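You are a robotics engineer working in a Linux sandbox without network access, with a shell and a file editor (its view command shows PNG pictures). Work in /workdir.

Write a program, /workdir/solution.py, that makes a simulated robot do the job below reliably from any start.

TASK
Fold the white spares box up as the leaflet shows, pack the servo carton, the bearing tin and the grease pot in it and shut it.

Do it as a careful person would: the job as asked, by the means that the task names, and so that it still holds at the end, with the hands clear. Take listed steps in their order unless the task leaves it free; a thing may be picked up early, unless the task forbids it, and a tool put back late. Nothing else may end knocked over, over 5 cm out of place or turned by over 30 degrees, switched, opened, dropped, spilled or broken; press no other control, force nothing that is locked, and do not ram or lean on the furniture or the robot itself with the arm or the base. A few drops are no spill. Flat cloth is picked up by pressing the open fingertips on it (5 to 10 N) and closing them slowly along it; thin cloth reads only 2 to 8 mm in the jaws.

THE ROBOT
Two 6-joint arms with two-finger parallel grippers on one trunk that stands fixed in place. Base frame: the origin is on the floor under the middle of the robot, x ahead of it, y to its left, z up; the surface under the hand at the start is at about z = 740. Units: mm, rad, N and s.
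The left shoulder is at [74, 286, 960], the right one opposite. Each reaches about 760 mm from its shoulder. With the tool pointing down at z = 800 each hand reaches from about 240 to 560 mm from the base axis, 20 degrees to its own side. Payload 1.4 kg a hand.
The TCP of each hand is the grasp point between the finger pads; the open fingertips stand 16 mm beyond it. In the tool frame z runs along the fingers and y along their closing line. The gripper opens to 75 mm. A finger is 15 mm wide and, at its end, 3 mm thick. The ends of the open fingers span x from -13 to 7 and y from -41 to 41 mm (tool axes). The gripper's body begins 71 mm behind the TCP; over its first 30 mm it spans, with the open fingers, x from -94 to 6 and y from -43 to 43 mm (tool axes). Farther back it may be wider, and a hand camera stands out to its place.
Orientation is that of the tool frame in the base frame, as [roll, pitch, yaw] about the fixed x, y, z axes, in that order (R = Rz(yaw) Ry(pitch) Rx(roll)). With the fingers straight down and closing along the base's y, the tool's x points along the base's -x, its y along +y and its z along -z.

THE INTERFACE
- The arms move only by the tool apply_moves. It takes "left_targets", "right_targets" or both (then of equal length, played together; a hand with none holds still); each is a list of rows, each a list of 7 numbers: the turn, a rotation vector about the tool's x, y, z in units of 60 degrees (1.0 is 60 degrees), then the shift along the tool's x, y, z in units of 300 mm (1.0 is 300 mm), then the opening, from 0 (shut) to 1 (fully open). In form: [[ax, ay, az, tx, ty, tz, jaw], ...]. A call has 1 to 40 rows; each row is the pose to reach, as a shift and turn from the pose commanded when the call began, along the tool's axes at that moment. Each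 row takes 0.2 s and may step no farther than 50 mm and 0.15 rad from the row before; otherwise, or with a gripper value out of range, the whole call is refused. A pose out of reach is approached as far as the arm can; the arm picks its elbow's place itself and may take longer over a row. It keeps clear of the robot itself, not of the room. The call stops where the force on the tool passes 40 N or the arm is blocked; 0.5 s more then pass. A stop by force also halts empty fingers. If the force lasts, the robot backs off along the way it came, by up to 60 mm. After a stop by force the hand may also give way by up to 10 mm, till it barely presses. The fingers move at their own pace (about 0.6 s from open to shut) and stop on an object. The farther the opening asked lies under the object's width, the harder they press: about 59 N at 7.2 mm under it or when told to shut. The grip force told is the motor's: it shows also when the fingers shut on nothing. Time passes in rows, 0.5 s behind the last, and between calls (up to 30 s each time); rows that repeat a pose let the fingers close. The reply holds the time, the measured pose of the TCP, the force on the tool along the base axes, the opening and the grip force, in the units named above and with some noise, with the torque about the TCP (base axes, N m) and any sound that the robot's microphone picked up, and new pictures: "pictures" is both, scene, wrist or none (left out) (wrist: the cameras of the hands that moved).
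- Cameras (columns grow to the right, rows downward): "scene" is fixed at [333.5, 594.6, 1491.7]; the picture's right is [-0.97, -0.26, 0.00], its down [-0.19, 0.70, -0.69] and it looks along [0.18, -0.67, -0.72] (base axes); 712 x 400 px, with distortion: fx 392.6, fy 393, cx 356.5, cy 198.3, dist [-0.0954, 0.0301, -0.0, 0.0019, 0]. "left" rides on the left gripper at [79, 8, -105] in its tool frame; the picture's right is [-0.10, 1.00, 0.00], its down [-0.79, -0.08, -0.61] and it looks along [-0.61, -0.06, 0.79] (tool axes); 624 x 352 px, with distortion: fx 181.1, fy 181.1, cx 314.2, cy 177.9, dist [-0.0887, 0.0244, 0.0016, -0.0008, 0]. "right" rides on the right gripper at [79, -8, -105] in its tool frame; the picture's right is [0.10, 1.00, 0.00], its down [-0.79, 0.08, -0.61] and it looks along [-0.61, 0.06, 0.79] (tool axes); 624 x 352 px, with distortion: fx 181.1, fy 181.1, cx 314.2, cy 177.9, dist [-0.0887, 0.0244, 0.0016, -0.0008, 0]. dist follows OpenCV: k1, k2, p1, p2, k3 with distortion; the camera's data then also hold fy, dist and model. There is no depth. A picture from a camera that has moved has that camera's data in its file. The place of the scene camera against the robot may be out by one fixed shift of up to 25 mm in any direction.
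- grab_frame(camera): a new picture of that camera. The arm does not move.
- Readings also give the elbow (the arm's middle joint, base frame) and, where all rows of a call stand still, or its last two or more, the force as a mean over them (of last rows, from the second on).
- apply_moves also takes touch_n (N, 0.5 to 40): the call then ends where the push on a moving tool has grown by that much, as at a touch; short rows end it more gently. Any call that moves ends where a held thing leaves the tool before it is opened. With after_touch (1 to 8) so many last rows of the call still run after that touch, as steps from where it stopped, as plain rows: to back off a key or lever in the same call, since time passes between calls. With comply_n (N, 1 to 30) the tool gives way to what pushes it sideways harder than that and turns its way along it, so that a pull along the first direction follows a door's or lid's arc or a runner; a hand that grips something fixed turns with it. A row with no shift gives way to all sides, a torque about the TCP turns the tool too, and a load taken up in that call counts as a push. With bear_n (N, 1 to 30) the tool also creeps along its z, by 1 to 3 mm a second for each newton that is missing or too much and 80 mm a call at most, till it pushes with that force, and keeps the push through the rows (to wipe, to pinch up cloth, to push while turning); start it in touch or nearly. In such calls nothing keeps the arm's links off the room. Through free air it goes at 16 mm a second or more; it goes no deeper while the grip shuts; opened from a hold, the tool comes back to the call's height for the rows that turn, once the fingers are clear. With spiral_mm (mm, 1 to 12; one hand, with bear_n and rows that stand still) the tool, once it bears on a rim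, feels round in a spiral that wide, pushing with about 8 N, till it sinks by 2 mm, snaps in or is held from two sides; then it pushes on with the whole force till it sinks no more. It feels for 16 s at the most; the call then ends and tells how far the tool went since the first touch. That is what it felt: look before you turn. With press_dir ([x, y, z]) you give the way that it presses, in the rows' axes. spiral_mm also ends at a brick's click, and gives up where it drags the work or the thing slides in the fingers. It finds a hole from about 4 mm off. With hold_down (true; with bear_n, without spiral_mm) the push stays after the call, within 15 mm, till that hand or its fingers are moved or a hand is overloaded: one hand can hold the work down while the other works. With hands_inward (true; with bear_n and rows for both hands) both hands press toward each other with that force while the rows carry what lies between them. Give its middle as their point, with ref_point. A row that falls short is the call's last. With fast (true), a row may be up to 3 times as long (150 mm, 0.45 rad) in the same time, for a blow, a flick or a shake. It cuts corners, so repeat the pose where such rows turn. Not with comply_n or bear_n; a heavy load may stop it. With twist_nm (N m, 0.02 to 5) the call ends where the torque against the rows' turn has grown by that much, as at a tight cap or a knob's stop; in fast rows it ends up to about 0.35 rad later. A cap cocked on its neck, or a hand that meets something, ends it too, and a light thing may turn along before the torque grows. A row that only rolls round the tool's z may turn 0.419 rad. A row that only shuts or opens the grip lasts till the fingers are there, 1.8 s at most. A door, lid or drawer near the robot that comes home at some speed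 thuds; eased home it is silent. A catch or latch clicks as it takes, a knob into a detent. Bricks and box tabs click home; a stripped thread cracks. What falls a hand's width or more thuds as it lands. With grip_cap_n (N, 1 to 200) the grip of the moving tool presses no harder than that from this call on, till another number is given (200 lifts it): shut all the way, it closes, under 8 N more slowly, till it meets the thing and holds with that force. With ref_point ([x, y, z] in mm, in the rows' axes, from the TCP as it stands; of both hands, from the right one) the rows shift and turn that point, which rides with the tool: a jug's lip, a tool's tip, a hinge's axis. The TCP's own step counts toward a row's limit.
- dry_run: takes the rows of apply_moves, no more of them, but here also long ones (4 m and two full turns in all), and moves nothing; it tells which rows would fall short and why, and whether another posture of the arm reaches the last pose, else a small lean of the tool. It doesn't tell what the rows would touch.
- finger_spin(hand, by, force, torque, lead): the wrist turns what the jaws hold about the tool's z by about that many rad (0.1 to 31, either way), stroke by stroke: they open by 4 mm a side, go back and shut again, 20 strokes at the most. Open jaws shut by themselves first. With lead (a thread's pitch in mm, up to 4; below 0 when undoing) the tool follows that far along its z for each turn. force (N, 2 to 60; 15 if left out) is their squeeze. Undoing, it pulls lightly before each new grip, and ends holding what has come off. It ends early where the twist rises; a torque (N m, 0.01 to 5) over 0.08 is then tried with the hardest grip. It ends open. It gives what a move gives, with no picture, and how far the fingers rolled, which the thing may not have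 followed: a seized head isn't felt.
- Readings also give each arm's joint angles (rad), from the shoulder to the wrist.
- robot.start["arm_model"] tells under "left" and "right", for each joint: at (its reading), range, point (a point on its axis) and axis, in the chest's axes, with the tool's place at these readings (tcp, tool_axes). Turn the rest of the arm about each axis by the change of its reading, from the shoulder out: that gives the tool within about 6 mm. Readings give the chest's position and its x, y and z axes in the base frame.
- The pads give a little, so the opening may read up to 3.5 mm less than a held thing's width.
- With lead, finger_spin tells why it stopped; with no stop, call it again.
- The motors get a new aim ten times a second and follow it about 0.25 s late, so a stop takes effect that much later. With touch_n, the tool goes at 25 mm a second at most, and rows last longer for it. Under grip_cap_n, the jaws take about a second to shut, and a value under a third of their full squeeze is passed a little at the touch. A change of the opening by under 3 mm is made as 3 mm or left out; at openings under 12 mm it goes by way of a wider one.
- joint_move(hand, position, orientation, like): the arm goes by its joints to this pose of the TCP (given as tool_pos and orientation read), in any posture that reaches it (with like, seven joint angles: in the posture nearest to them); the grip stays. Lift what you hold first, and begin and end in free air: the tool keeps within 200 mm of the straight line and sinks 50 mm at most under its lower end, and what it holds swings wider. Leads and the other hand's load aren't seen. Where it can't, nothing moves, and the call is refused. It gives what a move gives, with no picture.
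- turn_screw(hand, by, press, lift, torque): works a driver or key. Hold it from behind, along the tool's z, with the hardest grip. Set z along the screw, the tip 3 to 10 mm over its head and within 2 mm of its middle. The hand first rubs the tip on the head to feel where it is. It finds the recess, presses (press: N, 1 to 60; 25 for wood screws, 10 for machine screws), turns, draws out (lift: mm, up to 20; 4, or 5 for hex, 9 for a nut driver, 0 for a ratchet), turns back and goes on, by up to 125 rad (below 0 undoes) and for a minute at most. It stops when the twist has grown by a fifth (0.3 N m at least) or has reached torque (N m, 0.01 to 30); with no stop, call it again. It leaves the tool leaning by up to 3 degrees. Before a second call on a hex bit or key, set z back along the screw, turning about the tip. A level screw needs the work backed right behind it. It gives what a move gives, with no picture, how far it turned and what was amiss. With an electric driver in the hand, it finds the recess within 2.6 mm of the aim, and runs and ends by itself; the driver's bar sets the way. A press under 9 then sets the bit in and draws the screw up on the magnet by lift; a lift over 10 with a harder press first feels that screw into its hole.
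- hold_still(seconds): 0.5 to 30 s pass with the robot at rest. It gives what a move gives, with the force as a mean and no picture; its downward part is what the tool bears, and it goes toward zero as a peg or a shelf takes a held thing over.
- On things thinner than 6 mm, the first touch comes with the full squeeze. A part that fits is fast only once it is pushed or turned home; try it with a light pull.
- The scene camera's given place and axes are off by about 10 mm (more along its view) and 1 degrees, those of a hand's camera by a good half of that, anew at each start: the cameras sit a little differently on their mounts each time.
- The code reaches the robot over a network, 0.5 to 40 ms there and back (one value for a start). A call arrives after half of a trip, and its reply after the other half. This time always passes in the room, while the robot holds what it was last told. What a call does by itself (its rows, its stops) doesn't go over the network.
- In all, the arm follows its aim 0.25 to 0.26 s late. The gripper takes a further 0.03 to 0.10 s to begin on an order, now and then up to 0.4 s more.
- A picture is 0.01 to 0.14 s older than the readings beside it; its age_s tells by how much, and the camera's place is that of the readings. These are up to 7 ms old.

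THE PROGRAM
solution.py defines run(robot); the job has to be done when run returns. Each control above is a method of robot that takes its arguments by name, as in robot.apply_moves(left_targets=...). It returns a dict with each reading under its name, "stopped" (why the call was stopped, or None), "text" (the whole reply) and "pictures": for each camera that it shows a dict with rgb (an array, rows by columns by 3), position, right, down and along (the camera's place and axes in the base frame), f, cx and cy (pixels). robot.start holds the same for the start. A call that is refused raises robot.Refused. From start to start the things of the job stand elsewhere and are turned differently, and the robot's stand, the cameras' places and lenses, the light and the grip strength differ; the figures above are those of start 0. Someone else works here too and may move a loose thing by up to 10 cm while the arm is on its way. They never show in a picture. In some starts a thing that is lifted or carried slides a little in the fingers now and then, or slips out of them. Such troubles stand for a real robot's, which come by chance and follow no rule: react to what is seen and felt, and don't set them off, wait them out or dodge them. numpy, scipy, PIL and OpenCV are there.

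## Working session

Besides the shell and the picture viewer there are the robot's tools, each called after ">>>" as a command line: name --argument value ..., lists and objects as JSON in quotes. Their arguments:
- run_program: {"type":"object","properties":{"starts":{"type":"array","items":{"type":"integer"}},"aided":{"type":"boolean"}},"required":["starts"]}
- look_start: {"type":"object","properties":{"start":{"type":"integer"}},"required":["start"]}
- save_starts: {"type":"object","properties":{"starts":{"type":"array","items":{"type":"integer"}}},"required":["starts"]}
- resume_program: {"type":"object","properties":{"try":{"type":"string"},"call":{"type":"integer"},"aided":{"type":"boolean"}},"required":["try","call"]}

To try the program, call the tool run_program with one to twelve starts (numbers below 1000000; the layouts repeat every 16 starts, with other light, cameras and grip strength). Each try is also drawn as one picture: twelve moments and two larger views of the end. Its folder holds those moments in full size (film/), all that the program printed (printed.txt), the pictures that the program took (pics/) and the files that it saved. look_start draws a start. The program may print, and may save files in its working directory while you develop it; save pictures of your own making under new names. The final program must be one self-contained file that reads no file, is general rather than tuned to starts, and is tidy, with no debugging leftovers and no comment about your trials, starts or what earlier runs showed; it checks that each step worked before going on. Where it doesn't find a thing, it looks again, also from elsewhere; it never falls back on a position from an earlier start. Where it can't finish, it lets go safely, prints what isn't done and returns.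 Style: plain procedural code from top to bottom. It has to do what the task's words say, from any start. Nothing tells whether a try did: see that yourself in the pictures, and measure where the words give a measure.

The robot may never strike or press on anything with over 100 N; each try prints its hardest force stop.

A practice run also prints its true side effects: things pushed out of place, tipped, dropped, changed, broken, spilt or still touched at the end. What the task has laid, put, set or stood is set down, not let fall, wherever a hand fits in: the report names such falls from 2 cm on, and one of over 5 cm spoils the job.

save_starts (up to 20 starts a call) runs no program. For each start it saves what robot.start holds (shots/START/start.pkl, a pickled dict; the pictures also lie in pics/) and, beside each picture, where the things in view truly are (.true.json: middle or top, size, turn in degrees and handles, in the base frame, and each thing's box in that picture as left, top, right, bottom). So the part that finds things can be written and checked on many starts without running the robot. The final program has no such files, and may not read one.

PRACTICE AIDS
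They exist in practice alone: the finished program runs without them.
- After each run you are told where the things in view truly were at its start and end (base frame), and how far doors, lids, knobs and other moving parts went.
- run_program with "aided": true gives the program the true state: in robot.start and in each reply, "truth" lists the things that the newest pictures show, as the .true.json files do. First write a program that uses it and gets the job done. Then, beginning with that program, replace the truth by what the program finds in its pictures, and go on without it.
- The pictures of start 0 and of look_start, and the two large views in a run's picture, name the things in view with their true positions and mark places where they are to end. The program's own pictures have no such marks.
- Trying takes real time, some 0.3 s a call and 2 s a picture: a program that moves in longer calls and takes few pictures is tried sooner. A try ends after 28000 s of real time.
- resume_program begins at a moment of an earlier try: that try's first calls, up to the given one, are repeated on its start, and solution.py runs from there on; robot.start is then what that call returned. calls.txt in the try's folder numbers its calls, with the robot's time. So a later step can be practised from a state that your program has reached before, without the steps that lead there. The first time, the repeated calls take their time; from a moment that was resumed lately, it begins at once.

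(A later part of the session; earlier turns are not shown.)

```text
truly, parts that move: white spares box lid flap turns from 90 (shut) to 0 (open) degrees: 0 at the start, 0 to 0.3 on the way, 0.3 at the end; white spares box right side turns from 90 (shut) to 0 (open) degrees: 0 at the start, 0 to 0.1 on the way, 0.1 at the end; white spares box back wall turns from 90 (shut) to 0 (open) degrees: -0 at the start, -0.1 to -0 on the way, -0 at the end; white spares box right back ear turns from 90 (shut) to 0 (open) degrees: 0 at the start, 0 to 0.1 on the way, 0.1 at the end; white spares box right lid wing turns from 90 (shut) to 0 (open) degrees: 0 at the start, 0 to 0.4 on the way, 0.4 at the end; white spares box front wall turns from 90 (shut) to 0 (open) degrees: -0 at the start, -0 to -0 on the way, -0 at the end; white spares box lid turns from 90 (shut) to 0 (open) degrees: 0 at the start, 0 to 0 on the way, 0 at the end; white spares box right front ear turns from 90 (shut) to 0 (open) degrees: -0 at the start, -0 to 0.1 on the way, 0.1 at the end

start 141: the program ran to its end; ended at 146 s after 103 calls; force stops 0; side effects: none; picture: runs/077_start141/film.png
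truly, at the start (base frame, mm): white spares box middle [455.0, 145.0, 741.0], turned 32.0 degrees; servo carton middle [309.0, -126.0, 750.0], turned 170.0 degrees; white spares box inside top [454.0, 146.0, 743.0], turned 32.0 degrees; bearing tin middle [441.0, -116.0, 749.0], turned -53.0 degrees; grease pot middle [563.0, -260.0, 750.0], turned -136.0 degrees; white spares box left side middle [356.0, 82.0, 741.0], turned to 0.0 degrees (shut 90.0, open 0.0); white spares box left back ear middle [303.0, 166.0, 741.0], turned to 0.0 degrees (shut 90.0, open 0.0); white spares box left front ear middle [409.0, -2.0, 741.0], turned to -0.0 degrees (shut 90.0, open 0.0); white spares box left lid wing middle [259.0, 254.0, 741.0], turned to 0.0 degrees (shut 90.0, open 0.0); white spares box back wall middle [401.0, 229.0, 741.0], turned to -0.0 degrees (shut 90.0, open 0.0); white spares box front wall middle [508.0, 61.0, 741.0], turned to -0.0 degrees (shut 90.0, open 0.0); white spares box lid middle [350.0, 309.0, 741.0], turned to -0.0 degrees (shut 90.0, open 0.0); white spares box wall top middle [524.0, 36.0, 741.0], turned to -0.0 degrees (shut 90.0, open 0.0); white spares box inner wall middle [539.0, 12.0, 741.0], turned to -0.0 degrees (shut 90.0, open 0.0); white spares box lid flap middle [302.0, 385.0, 741.0], turned to 0.0 degrees (shut 90.0, open 0.0); white spares box right side middle [553.0, 208.0, 741.0], turned to 0.0 degrees (shut 90.0, open 0.0)
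truly, at the end (base frame, mm): white spares box middle [389.0, 38.0, 742.0], turned 21.0 degrees; servo carton middle [358.0, -317.0, 750.0], turned 176.0 degrees; white spares box inside top [388.0, 40.0, 743.0], turned 21.0 degrees; bearing tin middle [456.0, -316.0, 749.0], turned -81.0 degrees; grease pot middle [537.0, -267.0, 750.0], turned -136.0 degrees; white spares box inner wall middle [444.0, -109.0, 742.0], turned to 0.1 degrees (shut 90.0, open 0.0); white spares box wall top middle [434.0, -82.0, 742.0], turned to -0.1 degrees (shut 90.0, open 0.0); white spares box lid middle [321.0, 220.0, 741.0], turned to 0.0 degrees (shut 90.0, open 0.0); white spares box back wall middle [354.0, 132.0, 742.0], turned to -0.0 degrees (shut 90.0, open 0.0); white spares box front wall middle [424.0, -55.0, 742.0], turned to -0.0 degrees (shut 90.0, open 0.0); white spares box left lid wing middle [220.0, 186.0, 742.0], turned to 0.3 degrees (shut 90.0, open 0.0); white spares box left back ear middle [244.0, 90.0, 742.0], turned to 0.0 degrees (shut 90.0, open 0.0); white spares box left front ear middle [315.0, -97.0, 742.0], turned to 0.1 degrees (shut 90.0, open 0.0); white spares box lid flap middle [289.0, 304.0, 742.0], turned to 0.2 degrees (shut 90.0, open 0.0); white spares box right lid wing middle [419.0, 260.0, 742.0], turned to 0.1 degrees (shut 90.0, open 0.0); white spares box right back ear middle [464.0, 172.0, 742.0], turned to 0.0 degrees (shut 90.0, open 0.0)
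truly, parts that move: white spares box left side turns from 90 (shut) to 0 (open) degrees: 0 at the start, 0 to 0.1 on the way, 0.1 at the end; white spares box left back ear turns from 90 (shut) to 0 (open) degrees: 0 at the start, 0 to 0 on the way, 0 at the end; white spares box left front ear turns from 90 (shut) to 0 (open) degrees: -0 at the start, -0 to 0.1 on the way, 0.1 at the end; white spares box left lid wing turns from 90 (shut) to 0 (open) degrees: 0 at the start, 0 to 0.3 on the way, 0.3 at the end; white spares box back wall turns from 90 (shut) to 0 (open) degrees: -0 at the start, -0 to -0 on the way, -0 at the end; white spares box front wall turns from 90 (shut) to 0 (open) degrees: -0 at the start, -0 to -0 on the way, -0 at the end; white spares box lid turns from 90 (shut) to 0 (open) degrees: -0 at the start, -0 to -0 on the way, 0 at the end; white spares box wall top turns from 90 (shut) to 0 (open) degrees: -0 at the start, -0.1 to -0 on the way, -0.1 at the end
```

```bash
cd /workdir && for s in 131 163 179 145 161 155; do echo == $s; grep -E "seen|grasp|TROUBLE|!!|EXC" runs/077_start$s/out.txt | cut -c1-170; done; echo; grep -cE "TROUBLE" runs/077*/out.txt
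```

```text
== 131
  seen bearing tin 455,-206 err -4,-9  e0.3
  seen grease pot 180,-85 err 0,-3  e1.0
  seen servo carton 263,-189 err -1,-3 0 e0.9
  seen bearing tin 453,-205 err -6,-7  e0.3
  grasp bearing tin 46.4 -1.4 -6,-2,-5
  seen servo carton 261,-187 err -3,-2 0 e1.1
  grasp servo carton 41.6 1.6 -1,1,-2
  seen grease pot 181,-83 err 1,-1  e3.4
  grasp grease pot 37.0 2.2 -2,-2,-2
  seen grease pot 440,-345 err -5,-4  e1.6
  seen bearing tin 518,-265 err -6,-6  e0.4
  seen servo carton 376,-386 err -3,-5 -2 e1.9
== 163
  seen bearing tin 458,-206 err -3,-11  e0.2
  seen grease pot 184,-83 err 1,-3  e0.8
  seen servo carton 268,-186 err 1,-2 0 e1.3
  seen bearing tin 458,-204 err -4,-9  e0.3
  grasp bearing tin 46.4 -0.8 -7,-2,-5
  seen servo carton 265,-186 err -2,-2 1 e1.6
  grasp servo carton 25.0 1.0 -1,0,-3
TROUBLE the fingers did not get the servo carton [('put_aside', 1401), ('carry_part', 1348)] | box=337,188,-174,0
  seen bearing tin 510,-268 err -5,-10  e0.5
  seen grease pot 184,-84 err 2,-4  e0.8
  seen servo carton 185,-163 err 0,0 0 e1.1
  seen servo carton 183,-164 err -2,0 0 e1.7
  grasp servo carton 41.6 1.8 -1,0,-2
  seen grease pot 185,-83 err 2,-3  e0.8
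  seen grease pot 184,-83 err 2,-3  e0.7
  seen grease pot 185,-83 err 2,-3  e0.8
  seen grease pot 184,-83 err 1,-3  e0.7
  grasp grease pot 36.8 2.9 -2,1,-1
  seen grease pot 455,-334 err -3,-6  e1.5
  seen bearing tin 511,-265 err -5,-8  e0.5
  seen servo carton 375,-373 err -1,-6 -2 e2.0
== 179
  seen bearing tin 456,-205 err -3,-10  e0.3
  seen grease pot 182,-83 err 1,-3  e0.9
  seen servo carton 265,-187 err 0,-3 0 e0.9
  seen bearing tin 455,-203 err -4,-8  e0.4
  grasp bearing tin 46.4 -1.6 -5,-3,-6
  seen servo carton 263,-186 err -2,-2 0 e1.5
  grasp servo carton 41.3 0.1 0,-1,-4
  seen grease pot 182,-83 err 2,-3  e0.9
  seen grease pot 182,-83 err 2,-3  e0.8
  seen grease pot 182,-83 err 1,-3  e0.9
  seen grease pot 182,-83 err 2,-3  e0.9
  grasp grease pot 37.1 1.5 -2,-1,-3
  seen grease pot 438,-333 err -3,-5  e1.7
  seen bearing tin 509,-265 err -5,-7  e0.7
  seen servo carton 376,-375 err -1,-6 -3 e2.0
== 145
  seen bearing tin 552,-176 err -13,-10  e0.4
  seen servo carton 392,-168 err -8,-2 0 e2.4
  seen grease pot 600,-101 err -11,-14  e1.1
  seen bearing tin 558,-172 err -7,-5  e0.2
  grasp bearing tin 46.5 0.2 -6,-2,-4
!! stopped stopped in row 6 (right hand): the held thing left the tool; the commanded pose is now the
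TROUBLE a move ended early: stopped in row 6 (right hand): the held thing left the tool; the commanded pose is now the [('put_aside', 1401), ('carry_part', 1367)] | box=4
  seen bearing tin 557,-183 err -13,-5  e0.3
  seen servo carton 391,-168 err -9,-2 0 e2.4
  seen grease pot 600,-100 err -10,-13  e1.2
  seen bearing tin 566,-182 err -5,-5  e0.2
  grasp bearing tin 46.8 0.8 -3,-2,-3
  seen servo carton 391,-171 err -10,-5 0 e2.2
  grasp servo carton 41.5 -0.3 -4,-3,-4
  seen grease pot 607,-93 err -4,-6  e0.3
  grasp grease pot 37.5 2.5 1,1,-2
  seen grease pot 477,-312 err -13,-2  e1.0
  seen bearing tin 531,-261 err -15,-3  e0.3
  seen servo carton 386,-313 err -9,-1 0 e1.8
== 161
  seen bearing tin 546,-174 err -19,-9  e0.3
  seen servo carton 386,-169 err -13,-3 -1 e2.5
  seen grease pot 595,-98 err -14,-13  e1.0
  seen bearing tin 557,-170 err -8,-5  e0.2
  grasp bearing tin 46.6 0.3 -4,-1,-4
  seen servo carton 383,-170 err -16,-4 -1 e2.6
  grasp servo carton 41.6 0.4 -5,-3,-4
  seen grease pot 604,-90 err -5,-5  e0.5
  grasp grease pot 37.4 2.6 1,0,-1
  seen grease pot 475,-311 err -17,0  e1.0
  seen bearing tin 528,-263 err -20,-2  e0.4
  seen servo carton 390,-312 err -14,0 0 e1.8
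== 155
  seen grease pot 456,-172 err -5,-7  e0.6
  seen servo carton 319,-159 err -3,-8 0 e1.5
  seen bearing tin 236,-90 err -3,-7  e0.2
  seen grease pot 454,-173 err -6,-8  e0.3
  grasp grease pot 37.4 -0.4 -5,-3,-4
  seen servo carton 314,-157 err -9,-6 0 e1.6
  grasp servo carton 41.6 0.4 -5,-3,-4
  seen bearing tin 231,-90 err -8,-7  e0.2
  grasp bearing tin 46.2 2.6 -3,1,-1
  seen grease pot 537,-262 err -5,-2  e1.4
  seen bearing tin 478,-331 err -4,-2  e0.5
  seen servo carton 421,-373 err -1,-3 -1 e1.9

runs/077_start131/out.txt:0
runs/077_start134/out.txt:1
runs/077_start136/out.txt:0
runs/077_start138/out.txt:0
runs/077_start139/out.txt:0
runs/077_start141/out.txt:0
runs/077_start144/out.txt:0
runs/077_start145/out.txt:1
runs/077_start155/out.txt:0
runs/077_start161/out.txt:0
runs/077_start163/out.txt:1
runs/077_start179/out.txt:0
```

```bash
cd /workdir && cat final.py && ./final.py && wc solution.py && grep -nE "#D|truth|say\(|note\(|pickle|open\(" solution.py
```

```text
#!/usr/bin/env python3
# builds the clean solution.py from src/[a-y]_*.py (drops lines that end in #D)
import glob,re,ast,builtins
text=''.join(open(f).read() for f in sorted(glob.glob('/workdir/src/[a-y]_*.py')))
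text=''.join(l for l in text.splitlines(True) if not l.rstrip().endswith('#D'))
open('/workdir/solution.py','w').write(text)
tree=ast.parse(text)
defined=set(dir(builtins))
for n in ast.walk(tree):
    if isinstance(n,(ast.FunctionDef,ast.ClassDef)): defined.add(n.name)
    elif isinstance(n,ast.Name) and isinstance(n.ctx,ast.Store): defined.add(n.id)
    elif isinstance(n,ast.arg): defined.add(n.arg)
    elif isinstance(n,ast.alias): defined.add(n.asname or n.name)
    elif isinstance(n,ast.ExceptHandler) and n.name: defined.add(n.name)
loads=[n.id for n in ast.walk(tree) if isinstance(n,ast.Name) and isinstance(n.ctx,ast.Load)]
print('undefined',set(loads)-defined)
top=[n.name for n in tree.body if isinstance(n,(ast.FunctionDef,ast.ClassDef))]+[t.id for n in tree.body if isinstance(n,ast.Assign) for t in ast.walk(n.targets[0]) if isinstance(t,ast.Name)]
print('unused',[t for t in top if t not in loads],'twice',{t for t in top if top.count(t)>1})
for f in ast.walk(tree):
    if isinstance(f,ast.FunctionDef):
        st={n.id for n in ast.walk(f) if isinstance(n,ast.Name) and isinstance(n.ctx,ast.Store)}|{a.arg for a in f.args.args}
        ld={n.id for n in ast.walk(f) if isinstance(n,ast.Name) and isinstance(n.ctx,ast.Load)}
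        if st-ld-{'_'}: print('unused in',f.name,st-ld-{'_'})
keys=re.findall(r'S\["([^"]+)"\]',text); print('once',[k for k in set(keys) if keys.count(k)==1])
print(len(text.splitlines()),'lines, longest',max(map(len,text.splitlines())),'over120',sum(len(l)>120 for l in text.splitlines()))
undefined set()
unused ['run'] twice set()
once []
2130 lines, longest 120 over120 0
 2130 13366 98371 solution.py
660:    """The filter's update, begun at a state near the truth: (state, covariance, matched points, points)."""
```

```bash
cd /workdir && cat src/e_fold.py && sed -n '1,/^def get_ready/p' src/f_lid.py
```

```text
# -------------------------------------------------------------- folding the body

def nip(hand, crease, way, length, heading, lean):
    """Raise a flat panel a little: one finger presses behind its crease, the other tips up its cut edge."""
    way, axes = vec(*way, 0), plan_frame()[1]
    spin = np.cross(axes @ way, UP)

    def pose(inner, tilt, width, jaw, z=CARD, down=0.0, lift=0.0):
        c, s = way2(tilt)
        tip, tool, _, _ = at(*(vec(*crease, z + s * width / 2) + way * (inner + c * width / 2)), heading, lean)
        load = np.r_[-UP * down, spin * c * width / 2 * (down + 2 * lift)]
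        return tip, rot(spin * np.radians(tilt)) @ tool, jaw, load

    inner = length + 8 - JAW
    come_over(hand, raised(pose(inner, -2, JAW, JAW), 75))
    move({hand: [pose(inner, -2, JAW, JAW, 12), pose(inner, -2, JAW, JAW), pose(inner, -2.3, JAW, JAW, CARD, 16, -6)]})
    move({hand: [pose(inner, -2.3, JAW - 8, 0, CARD, 16, -6)]}, rest=4, grip_cap_n=6)
    move({hand: [pose(inner, -2.3, JAW - 8, 0, CARD, 25, -6)]})
    move({hand: [pose(inner, -2.3, JAW - 8, 0, CARD, 25, -6)]}, rest=1, grip_cap_n=15)
    width = opening(hand)
    inner = min((fingers(hand, pad) - vec(*crease, 0)) @ way for pad in (-1, 1))
    tsay("  shut w%.1f in%.1f F%s" % (width, inner, ints(S["reply"][hand + "_force"] @ axes)))  #D
    if width > length:
        edges = [length * way2(degrees) + vec(width - length, -CARD) for degrees in (15, 30, 44)]
        move({hand: [pose(inner, np.degrees(np.arctan2(up, out)), np.hypot(up, out), 0, CARD, 25, 5)
                     for out, up in edges]}, step=6)
        tsay("  up w%.1f" % opening(hand))  #D
    move({hand: [(*aimed_pose(hand)[:2], JAW, np.zeros(3))]}, rest=2)
    move({hand: [raised(aimed_pose(hand), 75)]}, grip_cap_n=200)


def bend_over(hand, other, name, crease, way, length, heading, lean, moment, end, seconds=0):
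    """Get under a panel's raised edge and bend it to an angle from which it springs back to about upright."""
    way, lever, angle = vec(*way, 0), length - 15, fold(name)
    edge, below = length * way2(angle) - vec(0, 3)

    def pose(out, z, inward=0.0, up=0.0):
        return at(*(vec(*crease, z) + way * out), heading, lean, 0, UP * up - way * inward)

    def finger():
        place = fingers(hand) - vec(*crease, 0)
        return place @ way, place[2]

    def spot(degrees):
        c, s = way2(degrees)
        if degrees < 90:
            return off + length * c, max(length * s - np.interp(degrees, (72, 90), (below, 15)), 3)
        return off + lever * c, lever * s + 1.5 - 1.5 * c

    def push(degrees, effort):
        c, s = way2(degrees)
        reach, along = np.interp(degrees, (75, 95), (length, lever)), np.interp(degrees, (35, 70), (2.5, 0.7))
        return effort / reach * vec(s, c) + along * vec(c, -s)

    travel({hand: [pose(max(edge, 0) + 13, 75)]})
    move({hand: [pose(max(edge, 0) + 13, 3), pose(edge, 3, 2.5)]}, step=10, rest=1)
    expect(name, angle, 30)
    off = np.clip(finger()[0] - edge, -3, 7)
    tsay("  touch %s off %.1f" % (ints(finger()), off))  #D
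    effort, aim, lift = 0.45 * moment, angle, 0.0
    for _ in range(20):
        aim = min(max(angle + 18, aim), end)
        braced(hand, other, pose(*spot(aim), *push((angle + aim) / 2, effort) + vec(0, lift)))
        out, z = finger() - vec(off, 0)
        angle = np.degrees(max(np.arccos(np.clip(out / length, -1, 1)) * (out > 0),
                               np.arctan2(z - 1.5, out) % (2 * np.pi)))
        expect(name, max(fold(name), 0.65 * (min(angle, end) - 12)), 0)
        tsay("  aim %.0f m%.0f l%.1f got %.0f %s" % (aim, effort, lift, angle, ints([out, z])))  #D
        if angle > end - 6 or np.hypot(out, z) > length + 4:
            break
        if 30 < angle < 70:
            below = np.clip(length * way2(angle)[1] - z, 9, 16)
        effort = np.clip(effort + 1.6 * (aim - angle - 4), 0.3 * moment, 1.5 * moment)
        lift = np.clip(lift + 0.2 * (spot(aim)[1] - z), -3, 4) if angle < 60 else lift / 2
    if seconds:
        S["robot"].hold_still(seconds=seconds)
    braced(hand, other, pose(*spot(min(angle, end))))
    away = [pose(spot(min(angle, 60))[0] + 8, spot(min(angle, 90))[1]), pose(edge + 8 if angle < 90 else off + 28, 80)]
    move({hand: [pose(*spot(a)) for a in (130, 90) if a < angle] + away}, step=10)
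    travel({hand: [standing_by(hand)]})
    lift_off(other)


def fold_side(side):
    hand, other = S["hands"][::side]
    name, crease, way = panel("side", side), (91.5 * side, min(52 * side, 0)), (side, 0)
    # Close to the chest, the hand is turned away from it.
    away = np.clip((388 - S["x"][BOX]) / 2, 0, 12)
    may_spring_back(name)
    if fold(name) < 13:
        expect(name, 17, 15)
        heading, lean = (-90, 10) if side > 0 else (90 - away, 15 - away)
        nip(hand, crease, way, 50.5, heading, lean * way2(heading))
    else:
        hold(other, *((-50, -25, -85, (8, 26)) if side > 0 else (55, -37, -70, (-14, -22))))
        heading, lean = (-90, (-8, -12)) if side > 0 else (82 - away, (8, 12 + 0.7 * away))
        bend_over(hand, other, name, crease, way, 50.5, heading, lean, 215, 148, 3)
        for ear in ("front ear", "back ear"):
            expect(panel(ear, side), -6, 8)


def fold_ear(hand, side, end):
    """Start an ear with a twist between the fingers, which spares its wall, and push it round."""
    name, wall = panel("back ear" if end > 0 else "front ear", side), panel("side", side)
    hinge, angle = 91.5 + 42 / np.tan(np.radians(fold(wall))), fold(name)
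    first = -85 if side < 0 and end < 0 else -90 * end
    pad = side * np.sign(tool_axes(first)[0, 1])

    def pose(degrees, force=0.0, jaw=36, lever=47, z=33, pad=pad):
        c, s = way2(degrees)
        heading = first + side * end * np.clip(1.25 * degrees, 0, 65)
        return at((hinge - lever * s) * side, (70.7 + lever * c) * end, z, heading,
                  (0, -8 * end), jaw, (-force * side * c, -force * end * s, 0), pad)

    expect(name, 80, 21)
    expect(wall, fold(wall), 7)
    if angle < 40:
        travel({hand: [pose(angle, 0, 54, 38, 85, 0)]})
        move({hand: [pose(angle, 0, 54, 38, pad=0)]})
        move({hand: [pose(angle, 0, 9, 38, pad=0)] * 3 + [pose(a, 0, 9, 38, pad=0) for a in np.linspace(angle, 52, 4)]},
             step=12, rest=1)
        tsay("  twisted")  #D
        move({hand: [pose(56, 1.2, 9, 40), pose(62, 1.2, 22, 43), pose(68, 1.2)]}, step=6)
    else:
        travel({hand: [pose(angle - 20, z=85)]})
        move({hand: [pose(angle - 20), pose(68, 1.2)]}, step=15)
    angle, effort = 68, 1.2
    for _ in range(10):
        aim = min(angle + 24, 130)
        move({hand: [pose(aim, effort)]}, step=10, rest=1)
        x, y, _ = fingers(hand, pad)
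        angle = np.degrees(np.arctan2(hinge - x * side, y * end - 70.7)) % 360
        tsay("    aim %.0f got %.0f effort %.1f" % (aim, angle, effort))  #D
        if angle > 125:
            break
        effort = np.clip(effort + 0.064 * (aim - angle), 0, 3)
    move({hand: [pose(120), pose(95), pose(65), pose(65, z=85)]})


def ear_angles(end):
    return [fold(panel("back ear" if end > 0 else "front ear", side)) for side in (-1, 1)]


def fold_ears(end):
    hand, other = S["hands"][::end]
    hold(other, -12, -45 * end, 0, (0, 28 * end))
    for side, angle in zip((-1, 1), ear_angles(end)):
        if angle < 62:
            fold_ear(hand, side, end)
    travel({hand: [standing_by(hand)]})
    lift_off(other)


def front_chain(front, top, inner, length):
    """Where (y, z) a point of the inner wall lies for these folds."""
    out = 50.9 * way2(front) + 7 * way2(front + top) + length * way2(front + top + inner)
    return vec(-74.1, 1.5) + vec(-1, 1) * out


def curl():
    return fold("top") + fold("inner")


def front_edge():
    return front_chain(fold("front"), fold("top"), fold("inner"), 48.5)


def lift_front_edge():
    expect("top", 5, 4)
    expect("inner", 15, 15)
    nip(S["hands"][1], (-25, -125), (0, -1), 55.5, 0, (0, 0))


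def raise_front():
    """Get under the free edge of the front, and swing the front wall up against the ears."""
    other, hand = S["hands"]
    y, z = front_edge()
    if z < 13:
        return lift_front_edge()

    def lifted(degrees):
        (c, s), lean = way2(degrees), np.interp(degrees, (20, 65), (28, 14))
        y, z = vec(-74.1 - 104 * c, 104 * s) + 18 * way2(lean - 90) - 2 * way2(lean)
        return at(-6, y, max(z, 3), 0, (0, lean), 0, (0, 3.7, 2 * c))

    hold(other, -14, 25, 0, (0, -25))
    for name, degrees, spread in (("front", 43, 25), ("top", 10, 7), ("inner", fold("inner"), 12)):
        expect(name, degrees, spread)
    first = np.degrees(np.arctan2(z, -74.1 - y))
    travel({hand: [at(-6, y - 30, max(z + 20, 70), 0, (0, 28))]})
    move({hand: [at(-6, y - 22, max(z - 22, 3), 0, (0, 28)), at(-6, y + 2, max(z - 22, 3), 0, (0, 28), 0, (0, 1, 0))]},
         step=12)
    steer(hand, [lifted(a) for a in (22, 35, 50, 65, 82, 97) if a > first], 7, 2)
    move({hand: [at(-6, y, z, 0, (0, 14)) for y, z in ((-80, 88), (-125, 85), (-135, 125))]}, step=15)
    lift_off(other)
    for side in (-1, 1):
        for name in (panel("side", side), panel("front ear", side)):
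            expect(name, fold(name), 6)


def crease_top():
    """Clamp the inner wall right down to the top's outer crease and swing it inward, so that this crease gives."""
    other, hand = S["hands"]

    def pose(wall, slope, jaw=0.0, down=0.0, forward=0.0, out=-2.0):
        y, z = front_chain(wall, 0, 0, -7) + out * way2(180 - slope)
        return placed(vec(-6, y, z), about("x", 90 - slope) @ tool_axes(0, (10, 0)), jaw, (0, forward, -down))

    wall = fold("front")
    y, z = front_edge() - front_chain(wall, 0, 0, -7)
    first = np.degrees(np.arctan2(z, -y))
    hold(other, -14, 145, 0, (0, -22))
    travel({hand: [pose(wall, first, 44, out=72)]})
    move({hand: [pose(wall, first, 44)]}, step=15)
    move({hand: [pose(wall, first)]}, rest=4, grip_cap_n=200)
    if not 1 < opening(hand) < 10:
        raise Trouble("the fingers did not get the inner wall")
    tsay("  clamped %s j%.1f" % (ints(fingers(hand)), opening(hand)))  #D
    expect("front", wall, 15)
    expect("inner", fold("inner"), 12)
    if np.hypot(*fingers(hand)[1:] - front_chain(0, 0, 0, -57.9)) > 54.5:
        raise Trouble("the fingers did not get down to the top's crease")
    for name, degrees, spread in (("front", 42, 0), ("top", 46, 6), ("inner", 14, 12)):
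        expect(name, degrees, spread)
    push = 3.5
    for slope in (max(first, 72), 88, 105, 122):
        for _ in range(3):
            # The front wall is kept low, or it would swing up in place of the crease.
            c, s = way2(wall)
            move({hand: [pose(28, slope, 0, push * c, -push * s)]}, step=10, rest=1)
            y, z = fingers(hand)[1:] - front_chain(0, 0, 0, -57.9)
            wall = np.degrees(np.arctan2(z, -y))
            push = np.clip(push + 0.08 * (wall - 24), 3.5, 7.5)
            tsay("  %d wall %d r%.1f push %.1f j%.1f" % (slope, wall, np.hypot(y, z), push, opening(hand)))  #D
            if wall < 44:
                break
    move({hand: [pose(50, 115, 0, 2, 1), pose(68, 118, 0, 2, 2), pose(82, 122, 0, 2, 3)]}, step=10, rest=1)
    tsay("  up %s j%.1f" % (ints(fingers(hand)), opening(hand)))  #D
    move({hand: [pose(65, 112), pose(44, 100)]}, step=10)
    move({hand: [pose(44, 100, 36)]}, rest=2)
    move({hand: [pose(44, 100, 36, out=75)]})
    lift_off(other)


def right_side(side):
    """Push a side wall that has sagged outward upright again."""
    other, hand = S["hands"]
    name = panel("side", side)
    out = 96 + 42 / np.tan(np.radians(fold(name)))

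    def pose(x, z, force=0.0):
        return at(x * side, -40, z, 0 if side > 0 else 70, (-4 * side, 10), 0, (-force * side, 0, 0))

    hold(other, -36 if side > 0 else -16, 40, 0, (0, -30))
    expect(name, 82, 7)
    travel({hand: [pose(out + 12, 125)]})
    move({hand: [pose(out + 12, 40)]})
    steer(hand, [pose(94, 40, 3)], 3, 2)
    move({hand: [pose(out + 6, 40), pose(out + 6, 125)]}, step=15)
    lift_off(other)


def rolled():
    return fold("front") > 78 and curl() > 160


def roll_front():
    """Bend the inner wall over the ears and down, and close it up to the front wall."""
    other, hand = S["hands"]
    wall, bend = fold("front"), curl()

    def pose(wall, bend, lever, forward=0.0, down=0.0, wide=False, off=0):
        """One fingertip on the inner wall, the other behind the front wall."""
        slope, lean = wall + bend, np.interp(wall + bend, (175, 245), (34, 3))
        y, z = front_chain(wall, 0.65 * bend, 0.35 * bend, lever) - (1.5 + off) * way2(90 - slope)
        jaw = (vec(y + 74.1, z - 1.5) @ way2(90 - wall) + 1.5) / np.sin(np.radians(wall + lean))
        return at(-6, y, z, 0, (0, lean), 48 if wide else jaw, (0, forward, -down), 1)

    hold(other, -14, 30, 0, (0, -28))
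    first = pose(wall, bend, 23, wide=True, off=18)
    travel({hand: [raised(first, 125)]})
    move({hand: [first]}, grip_cap_n=14)
    for name, degrees, spread in (("front", 45, 15), ("top", 48, 6), ("inner", fold("inner") + 20, 25)):
        expect(name, degrees, spread)
    stations = ((50, 72, 1.8, 0.7), (65, 78, 2.6, 1.2), (80, 85, 3.2, 2))
    steer(hand, [pose(a, max(b, bend + 2), 23, forward, down, True) for a, b, forward, down in stations if a > wall],
          4, 1)
    for _ in range(3):
        # With the inner wall eased, the ears slip out from under it.
        steer(hand, [pose(88, 82, 31, 3.8, 1)], 3.5, 2)
        steer(hand, [pose(88, 95, 36, 2.5, 3.5), pose(88, 110, 37, 2, 5), pose(88, 124, 37, 2, 6)], 4, 2)
        if fingers(hand, 1)[2] < 43:
            break
        move({hand: [pose(88, 100, 36, 3, 3)]}, step=8)
    steer(hand, [pose(88, 137, 37, 2, 4.5), pose(89, 150, 37, 2, 3)], 4, 2)
    if fingers(hand, 1)[2] > 33 or opening(hand) > S["jaw"][hand] + 6:
        raise Trouble("the inner wall did not go down")
    lift_off(other)
    travel({other: [standing_by(other)]})
    move({hand: [at(-6, -65, 13, 0, (0, 0), 26, -UP)]}, step=6, rest=1)
    close_front()


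def close_front():
    """Squeeze the inner wall to the front wall, and tip the hand to drive the tabs into their slots."""
    hand = S["hands"][1]

    def pose(jaw, down=0.0, lean=0.0):
        return at(-6, -69.5 - 0.4 * lean, 13 - 0.1 * lean, 0, (0, -lean), jaw, (0, 0, -down))

    for _ in range(4):
        move({hand: [pose(26)]}, step=6, rest=1, grip_cap_n=200)
        move({hand: [pose(0)]}, rest=7, grip_cap_n=45)
        tsay("  %s j%.1f g%.0f" % (ints(fingers(hand)), opening(hand), S["reply"][hand + "_grip_force"]))  #D
        if not 11 < opening(hand) < 22:
            break
    if not 6 < opening(hand) < 11.5:
        raise Trouble("the inner wall did not close up to the front wall")
    for lean, down, grip in ((10, 9, 25), (20, 11, 25), (20, 3, 8)):
        move({hand: [pose(0, down, lean)]}, step=6, rest=2, grip_cap_n=grip)
        tsay("  lean %d %s j%.1f g%.0f" % (np.degrees(np.arcsin(-hand_pose(hand)[1][:, 2] @ plan_frame()[1][:, 1])), ints(fingers(hand)), opening(hand), S["reply"][hand + "_grip_force"]))  #D
< truncated lines 324-336 >
...od several tries."""
    return rolled() and (S["clicks"] > 1 or S["presses"] > 3)


def lock_front():
    """Roll the front; then press on it till its tabs click home, and squeeze it again if they don't."""
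    hand = S["hands"][1]
    if not rolled():
        return roll_front()
    travel({hand: [at(-6, -71, 72, 0)]})
    for down in (5, 16, 25):
        move({hand: [at(-6, -71, 56, 0, (0, 0), 0, (0, 0, -down))]}, step=6, rest=2)
        tsay("  %s" % ints(fingers(hand)))  #D
    S["presses"] += 1
    lift_off(hand)
    if S["clicks"] < 2:
        move({hand: [at(-6, -70, z, 0, (0, 0), 40) for z in (85, 30)]})
        close_front()


def front_grip(x, z, jaw, turn, down=0.0, lean=0, place=None):
    return at(x, -70.6, z, turn, (lean, 0), jaw, (0, 0, -down), frame=plan_frame(place))


def pinch_front(x, down=0.0, lean=0, turn=None):
    """Take the rolled front wall between the fingers."""
    hand = S["hands"][1]
    if turn is None:
        turn = min((0, 180), key=lambda turn: wrist_turn(hand, front_grip(x, 22, 0, turn)))
    travel({hand: [front_grip(x, 85, 45, turn, 0, lean)]})
    move({hand: [front_grip(x, 22, 45, turn, 0, lean)]})
    move({hand: [front_grip(x, 22, 5, turn, 0, lean)]}, rest=4)
    if not 5.5 < opening(hand) < 16:
        raise Trouble("the fingers did not get the front wall")
    if down:
        move({hand: [front_grip(x, 21, 5, turn, down, lean)]})


def press_ears():
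    """Bend the back ears right round to their walls, so that they stay clear of the back crease."""
    hand, other = S["hands"]
    pinch_front(0, 10, 20)
    for side, angle in zip((-1, 1), ear_angles(1)):
        def pose(degrees, force=0.0, z=30):
            c, s = way2(degrees)
            return at((91.5 - 43 * s) * side, 70.7 + 43 * c, z, -90, (6 * side, -39), 0,
                      (-force * side * c, -force * s, 0))

        if angle < 90:
            expect(panel("back ear", side), 95, 15)
            travel({hand: [pose(angle - 35, z=85)]})
            move({hand: [pose(angle - 35), pose(70, 0.3), pose(100, 1), pose(125, 1.6),
                         pose(150, 2.2), pose(168, 3.5)]}, step=10, rest=20)
            tsay("  pressed %s" % ints(fingers(hand)))  #D
            move({hand: [pose(150), pose(120), pose(95), pose(70), pose(65, z=85)]}, step=15)
    travel({hand: [standing_by(hand)]})
    let_go(other)


def slide_box(goal, x=0):
    """Slide and turn the box by its front wall, as far toward a place as the wrist turns."""
    hand, start, change = S["hands"][1], S["x"][PLACE], way_to(goal)
    places = [start + f * change for f in np.linspace(0, 1, 9)]
    counts = {turn: np.cumprod([wrist_turn(hand, front_grip(x, 23, 5, turn, place=place)) < 102
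                                for place in places]).sum()
              for turn in (0, 180)}
    turn = max(counts, key=counts.get)
    pinch_front(x, turn=turn)
    loosen_box(12, 5)
    move({hand: [front_grip(x, 23, 5, turn, place=place) for place in places[:counts[turn]]]}, step=15, rest=1)
    S["x"][PLACE] = places[counts[turn] - 1]
    let_go(hand)


# ------------------------------------------------------------------- the lid

def lid_frame(back, lid):
    """Origin on the lid's crease; axes across the lid, along it and out of its inner face."""
    return vec(0, *(vec(74.1, 1.5) + 51 * way2(back))), about("x", back + lid)


def lid_slope():
    return fold("back") + fold("lid")


def raise_lid(end):
    """Tip the box to get a finger under its lid, and swing the lid and the back wall up."""
    hand, other = S["hands"]
    origin, axes = plan_frame()
    foot, first, flap = vec(0, -75.6, 0), lid_slope(), 36 * (fold("flap") < 15)

    def grip(tilt, down=0.0):
        turn = about("x", tilt)
        return at(0, -70.6, 21, 0, (0, 0), 5, (0, 0, -down), frame=(origin + axes @ (foot - turn @ foot), axes @ turn))

    def pose(y, z, forward=0.0, up=0.0):
        return at(0, y, z, 0, (0, -45), 0, (0, -forward, up))

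    def pushing(degrees, force):
        """The finger stays near the free edge: were it wedged farther under, the lid's crease would give first."""
        (c, s), back = way2(degrees), min(degrees, 92)
        y, z = vec(74.1, 1.5) + 51 * way2(back) + (112 + flap) * way2(degrees) + 3 * vec(s, -c)
        return pose(y, z - 0.6 * max(45 - degrees, 0), force * s, force * c)

    pinch_front(0)
    travel({hand: [pose(335, 90)]})
    if first < 8:
        move({other: [grip(10)], hand: [pose(325, 18)]}, step=10)
    move({hand: [pose(325, 16), pose(250 + 0.8 * flap, 16)]}, step=15)
    tsay("  tilted")  #D
    move({other: [grip(0, 5)], hand: [pose(243 + 0.9 * flap, 20, 0, 0.6)]}, step=10)
    expect("back", 48, 20)
    expect("lid", 0.6 * max(end - 104, 0), 10)
    move({hand: [pushing(a, 1.7) for a in (25, 45, 60, 75)]}, step=20)
    steer(hand, [pushing(a, 2 if a < 95 else 2.7) for a in np.arange(end, 84, -12)[::-1]], 5, 2)
    move({hand: [pushing(a, 0) for a in (100, 85, 70, 55)] + [pose(235, 120), pose(270, 165), pose(265, 225)]}, step=20)
    tsay("  let go")  #D
    let_go(other)


def flatten_lid():
    """Lay the lid on the table again, to work on its flap."""
    hand, other = S["hands"]

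    def pose(degrees, force=0.0):
        c, s = way2(degrees)
        return at(0, 74 + 120 * c, 3 + 120 * s, 0, (0, -10), 0, (0, force * s, -force * c))

    first = max(fold("back") + 15, 30)
    pinch_front(0, 5)
    expect("back", 4, 12)
    travel({hand: [raised(pose(first), 215)]})
    move({hand: [pose(first)]})
    move({hand: [pose(a, force) for a, force in ((45, 0.5), (30, 1), (15, 2), (0, 4)) if a < first]}, step=12, rest=15)
    move({hand: [pose(15, 1), pose(30), pose(45), pose(62)]}, step=12)
    let_go(other)


def fold_flap():
    hand, other = S["hands"]
    if fold("flap") < 15:
        expect("flap", 19, 15)
        nip(hand, (0, 262.6), (0, 1), 43.4, 0, (0, 0))
    else:
        hold(other, 0, 175, 0, (5, 28))
        bend_over(hand, other, "flap", (0, 262.6), (0, 1), 43.4, 0, (0, -10), 275, 170, 4)
    expect("back", fold("back"), 3)


def turn_box():
    park(S["hands"][0])
    slide_box(S["shut place"], 50)
    S["stage"] = "turned" if lies_at(S["shut place"], 40, 10) else "turning"
    expect("back", fold("back"), 7)
    expect("lid", fold("lid"), 5)


def on_wing(side, back, lid, wing, jaw, away=0.0, force=(0, 0, 0), cross=0.0, aside=0.0):
    """Fingers astride a wing, from the flap's end or (with cross) more from its outer edge."""
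    origin, axes = lid_frame(back, lid)
    out, along, (c, s) = vec(side * way2(wing)[0], 0, way2(wing)[1]), vec(0, 1, 0), way2(wing / 26 - 5 - cross)
    up, across = c * along - s * out, c * out + s * along
    up = unit(up + 0.06 * (wing / 90) ** 2 * side * np.cross(along, out))
    tip = vec((87.2 + aside) * side, 107, 0) + 38 * out + away * up
    return placed(origin + axes @ tip, axes @ np.array([across, np.cross(-up, across), -up]).T, jaw, force)


def wings_in():
    return lid_slope() > 126 and min(fold("wing-"), fold("wing+")) > 75


def expect_tucked(lid):
    """Expect the wings to be in the box, though they may have sprung out again."""
    loosen_box(8, 2)
    for name, degrees, spread in (("back", 43, 5), ("lid", 25, 12), ("wing-", 50, 12), ("wing+", 50, 12)):
        know(name, degrees, spread)
    may_spring_back()
    for name, degrees, spread in (("back", 85, 3), ("lid", lid, 12), ("wing-", 88, 2), ("wing+", 88, 2)):
        know(name, degrees, spread)


def take_wing(side, folds, wing):
    """Shut a hand's fingers, which stand astride a wing, on it."""
    hand = S["hands"][side > 0]
    move({hand: [on_wing(side, *folds, wing, 0, 0, (0, -1.5 * (side < 0), 0))]}, step=8, rest=4, grip_cap_n=200)
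    tsay("  pinched j%.1f %s" % (opening(hand), ints((hand_pose(hand)[0] - aimed_pose(hand)[0]) @ plan_frame()[1])))  #D
    if not 0.8 < opening(hand) < 8:
        raise Trouble("the fingers did not get a wing")


def lift_by_wing(rest, taken, wing):
    """Pull the lid upright by one wing: a flat one is hooked by its end, a bent one taken by its outer edge."""
    hand = S["hands"][0]

    def hook(share, gap, depth=15, pull=0.0):
        (origin, axes), (c, s) = lid_frame(*rest + share * (taken - rest)), way2(wing)
        edge = origin + axes @ vec(-87.2 - 35 * c, 119, 35 * s)
        tip, tool, jaw, force = reachable(hand, at(*edge, wing, (0, 0), 66, (0, -pull, 0)))
        return tip + tool @ vec(0, S["mirror"] * (gap - jaw / 2), depth), tool, jaw, force

    if wing < 25:
        travel({hand: [raised(aimed_pose(hand), 190), hook(0, 14, -40)]})
        move({hand: [hook(0, 14), hook(0.1, 0, 17, 0.5), hook(0.4, 0, 15, 1), hook(0.7, 0, 14, 1.5)]}, step=12, rest=1)
        tsay("  hooked")  #D
        tip, tool, _, force = on_wing(-1, *taken, wing, 0, 0, (0, -1.5, 0))
        move({hand: [(tip + 7 * unit(force), tool, 18, force)]}, step=8)
    else:
        travel({hand: [on_wing(-1, *rest, wing, 45, 45, cross=45)]})
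        move({hand: [on_wing(-1, *rest, wing, 45, -5, cross=45)]}, step=15)
        move({hand: [on_wing(-1, *rest, wing, 0, -5, cross=45)]}, rest=5, grip_cap_n=12)
        tsay("  nipped j%.1f" % opening(hand))  #D
        move({hand: [on_wing(-1, *rest + f * (taken - rest), wing, 0, -3, (0, -1.5 * f, 0), 45 * (1 - f))
                     for f in (0.25, 0.5, 0.75, 1)]}, step=10)
    take_wing(-1, taken, wing)


def tuck_wings():
    """Take a wing in each hand, turn them in together, and carry the lid down till they are between the side walls."""
    hand, other = S["hands"]
    wing = {side: fold(panel("wing", side)) for side in (-1, 1)}
    sides, rest = {hand: -1, other: 1}, vec(fold("back"), fold("lid"))
    taken = rest + max(108 - rest.sum(), 0) * vec(0.8, 0.2)
    taken += max(84 - taken[0], 0) * vec(0.5, 0)

    def both(folds, angles, inward=0.0, down=0.0, jaw=0.0):
        return {h: [on_wing(side, *folds, max(wing[side], angle), jaw, 0,
                            (-side * inward * (angle / 90) ** 2, -0.4 * down, -down))
                    for angle in angles] for h, side in sides.items()}

    def lowered():
        for back, lid in ((91, 26), (94, 34), (95, 41), (95, 48), (94, 55), (92, 62)):
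            move(both((back, max(lid, taken[1])), (92,), 2.5, 1.5), step=8, rest=1)
            tsay("  %d,%d %s" % (back, lid, " ".join("%s j%.1f" % (ints((hand_pose(h)[0] - aimed_pose(h)[0]) @ plan_frame()[1]), opening(h)) for h in S["hands"])))  #D
            if np.mean([hand_pose(h)[0][2] - aimed_pose(h)[0][2] for h in HANDS]) > 15:
                return False
        return True

    pinch_front(58, 5, -18)
    for name, spread in (("back", 20), ("lid", 20), ("wing-", 35), ("wing+", 35)):
        expect(name, fold(name), spread)
    lift_by_wing(rest, taken, wing[-1])

    # The hands need room between the box and the robot's chest, so the box is pushed out first.
    before, shift = hand_pose(other)[0], vec(max(S["tuck depth"] - S["x"][BOX], 0), 0, 0)
    move({hand: [on_wing(-1, *taken, wing[-1], 0, 0, (0, -0.5, -2))], other: [(*aimed_pose(other)[:3], np.zeros(3))]})
    S["x"][BOX] += shift[0]
    move({hand: [on_wing(-1, *taken, wing[-1], 0, 0, (0, -0.5, -2))],
          other: [(aimed_pose(other)[0] + shift + UP, *aimed_pose(other)[1:3], 1.5 * unit(shift))]}, step=10, rest=1)
    S["x"][BOX:BOX + 2] += (hand_pose(other)[0] - before - shift)[:2]
    tsay("  slid %s" % ints(S["x"][PLACE]))  #D
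    move({hand: [on_wing(-1, *taken, wing[-1], 0, 0, (0, -0.5, -2))]})
    let_go(other)
    travel({other: [at(150, -40, 150, 180, (0, 0), 40), on_wing(1, *taken, wing[1], 55, 50)]})
    move({other: [on_wing(1, *taken, wing[1], 55)]}, step=15)
    take_wing(1, taken, wing[1])

    expect_tucked(62)
    thickness = sum(map(opening, HANDS))
    for angles in ((0, 30, 60, 80, 95), (80, 70, 96), (80, 70, 97)):
        move(both(taken, angles, 3, 1), step=10, rest=2)
        tsay("  twisted %s" % " ".join("%s j%.1f" % (ints((hand_pose(h)[0] - aimed_pose(h)[0]) @ plan_frame()[1]), opening(h)) for h in S["hands"]))  #D
        # Jaws that are forced open tell that the inner fingers are caught on the flap's edges.
        if sum(map(opening, HANDS)) > thickness + 1.9 and angles[-1] < 97:
            continue
        if lowered():
            break
        move(both((94, max(taken[1], 30)), (90,)), step=10)
    move(both((92, 62), (90,)))

    # Only the outer fingers go aside, so far that wings which spring out again cannot catch between the jaws.
    move({h: [on_wing(side, 92, 62, 90, jaw, aside=jaw / 2 - 3) for jaw in (12, 24, 36, 48, 60)]
          for h, side in sides.items()}, rest=2)
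    tsay("  open")  #D
    move({h: [on_wing(side, 92, 62, 90, 60, 24, aside=29), on_wing(side, 92, 62, 90, 60, 28, aside=58)]
          for h, side in sides.items()}, step=10)
    tsay("  off")  #D
    move({h: [raised(on_wing(side, 84, 45, 90, 60, 28, aside=66), 185)] for h, side in sides.items()})


def push_lid():
    """Cradle the corner of lid and flap between the fingers and push it down into the box, the flap inward."""
    hand, other = S["hands"]

    def cradle(total, inward=0.0, down=0.0, out=0.0, width=34):
        elevation = np.interp(total, (145, 165, 180), (104, 112, 100))
        corner = vec(74.1, 1.5) + 51 * way2(84) + 137.5 * way2(total) + 2 * way2(total - 45)
        q, p = width * way2(total - elevation)
        y, z = corner + (q * way2(total + 90) - p * way2(total)) / 2 + out * way2(elevation + 20)
        return at(0, y, z, 0, (0, elevation - 90), width, (0, inward, -down))

    park(other)
    total = lid_slope()
    expect_tucked(88)
    if total < 170:
        travel({hand: [raised(aimed_pose(hand), 190), cradle(total, out=45, width=46)]})
        move({hand: [cradle(total, out=10, width=42), cradle(total, 1), cradle(total, 1.5, 2)]}, step=10, rest=1)
        for slope, inward, down in ((150, 1.5, 3), (157, 2, 3), (165, 2, 4), (171, 1, 5)):
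            if slope > total:
                move({hand: [cradle(slope, inward, down)]}, step=8, rest=1)
                tsay("  %d %s" % (slope, ints((hand_pose(hand)[0] - aimed_pose(hand)[0]) @ plan_frame()[1])))  #D
                if hand_pose(hand)[0][2] > aimed_pose(hand)[0][2] + 14:
                    raise Trouble("the lid does not go down")
        lift_off(hand, height=105)
    travel({hand: [raised(aimed_pose(hand), max(fingers(hand)[2], 105)), at(0, -38, 105, 0, (0, 8))]})
    move({hand: [at(0, -38, 66, 0, (0, 8)), at(0, -38, 52, 0, (0, 8), 0, (0, 0, -10))]}, step=10, rest=10)
    tsay("  pressed %s" % ints(fingers(hand)))  #D
    S["felt"] = 39 < fingers(hand)[2] < 58
    lift_off(hand, height=120)


def work_on_lid():
    if not wings_in():
        return tuck_wings() if lies_at(S["shut place"], 22, 10) else turn_box()
    push_lid()


# -------------------------------------------------------------------- the job

def get_ready():
```

```bash
cd /workdir && sed -i "s/The filter's update, begun at a state near the truth/The filter's update, begun at a rough state/" src/b_vision.py && ./final.py && cp solution.py final_v1.py && md5sum solution.py
```

```text
undefined set()
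unused ['run'] twice set()
once []
2130 lines, longest 120 over120 0
8ad451014d2984e479692049d1c1f1e1  solution.py
```

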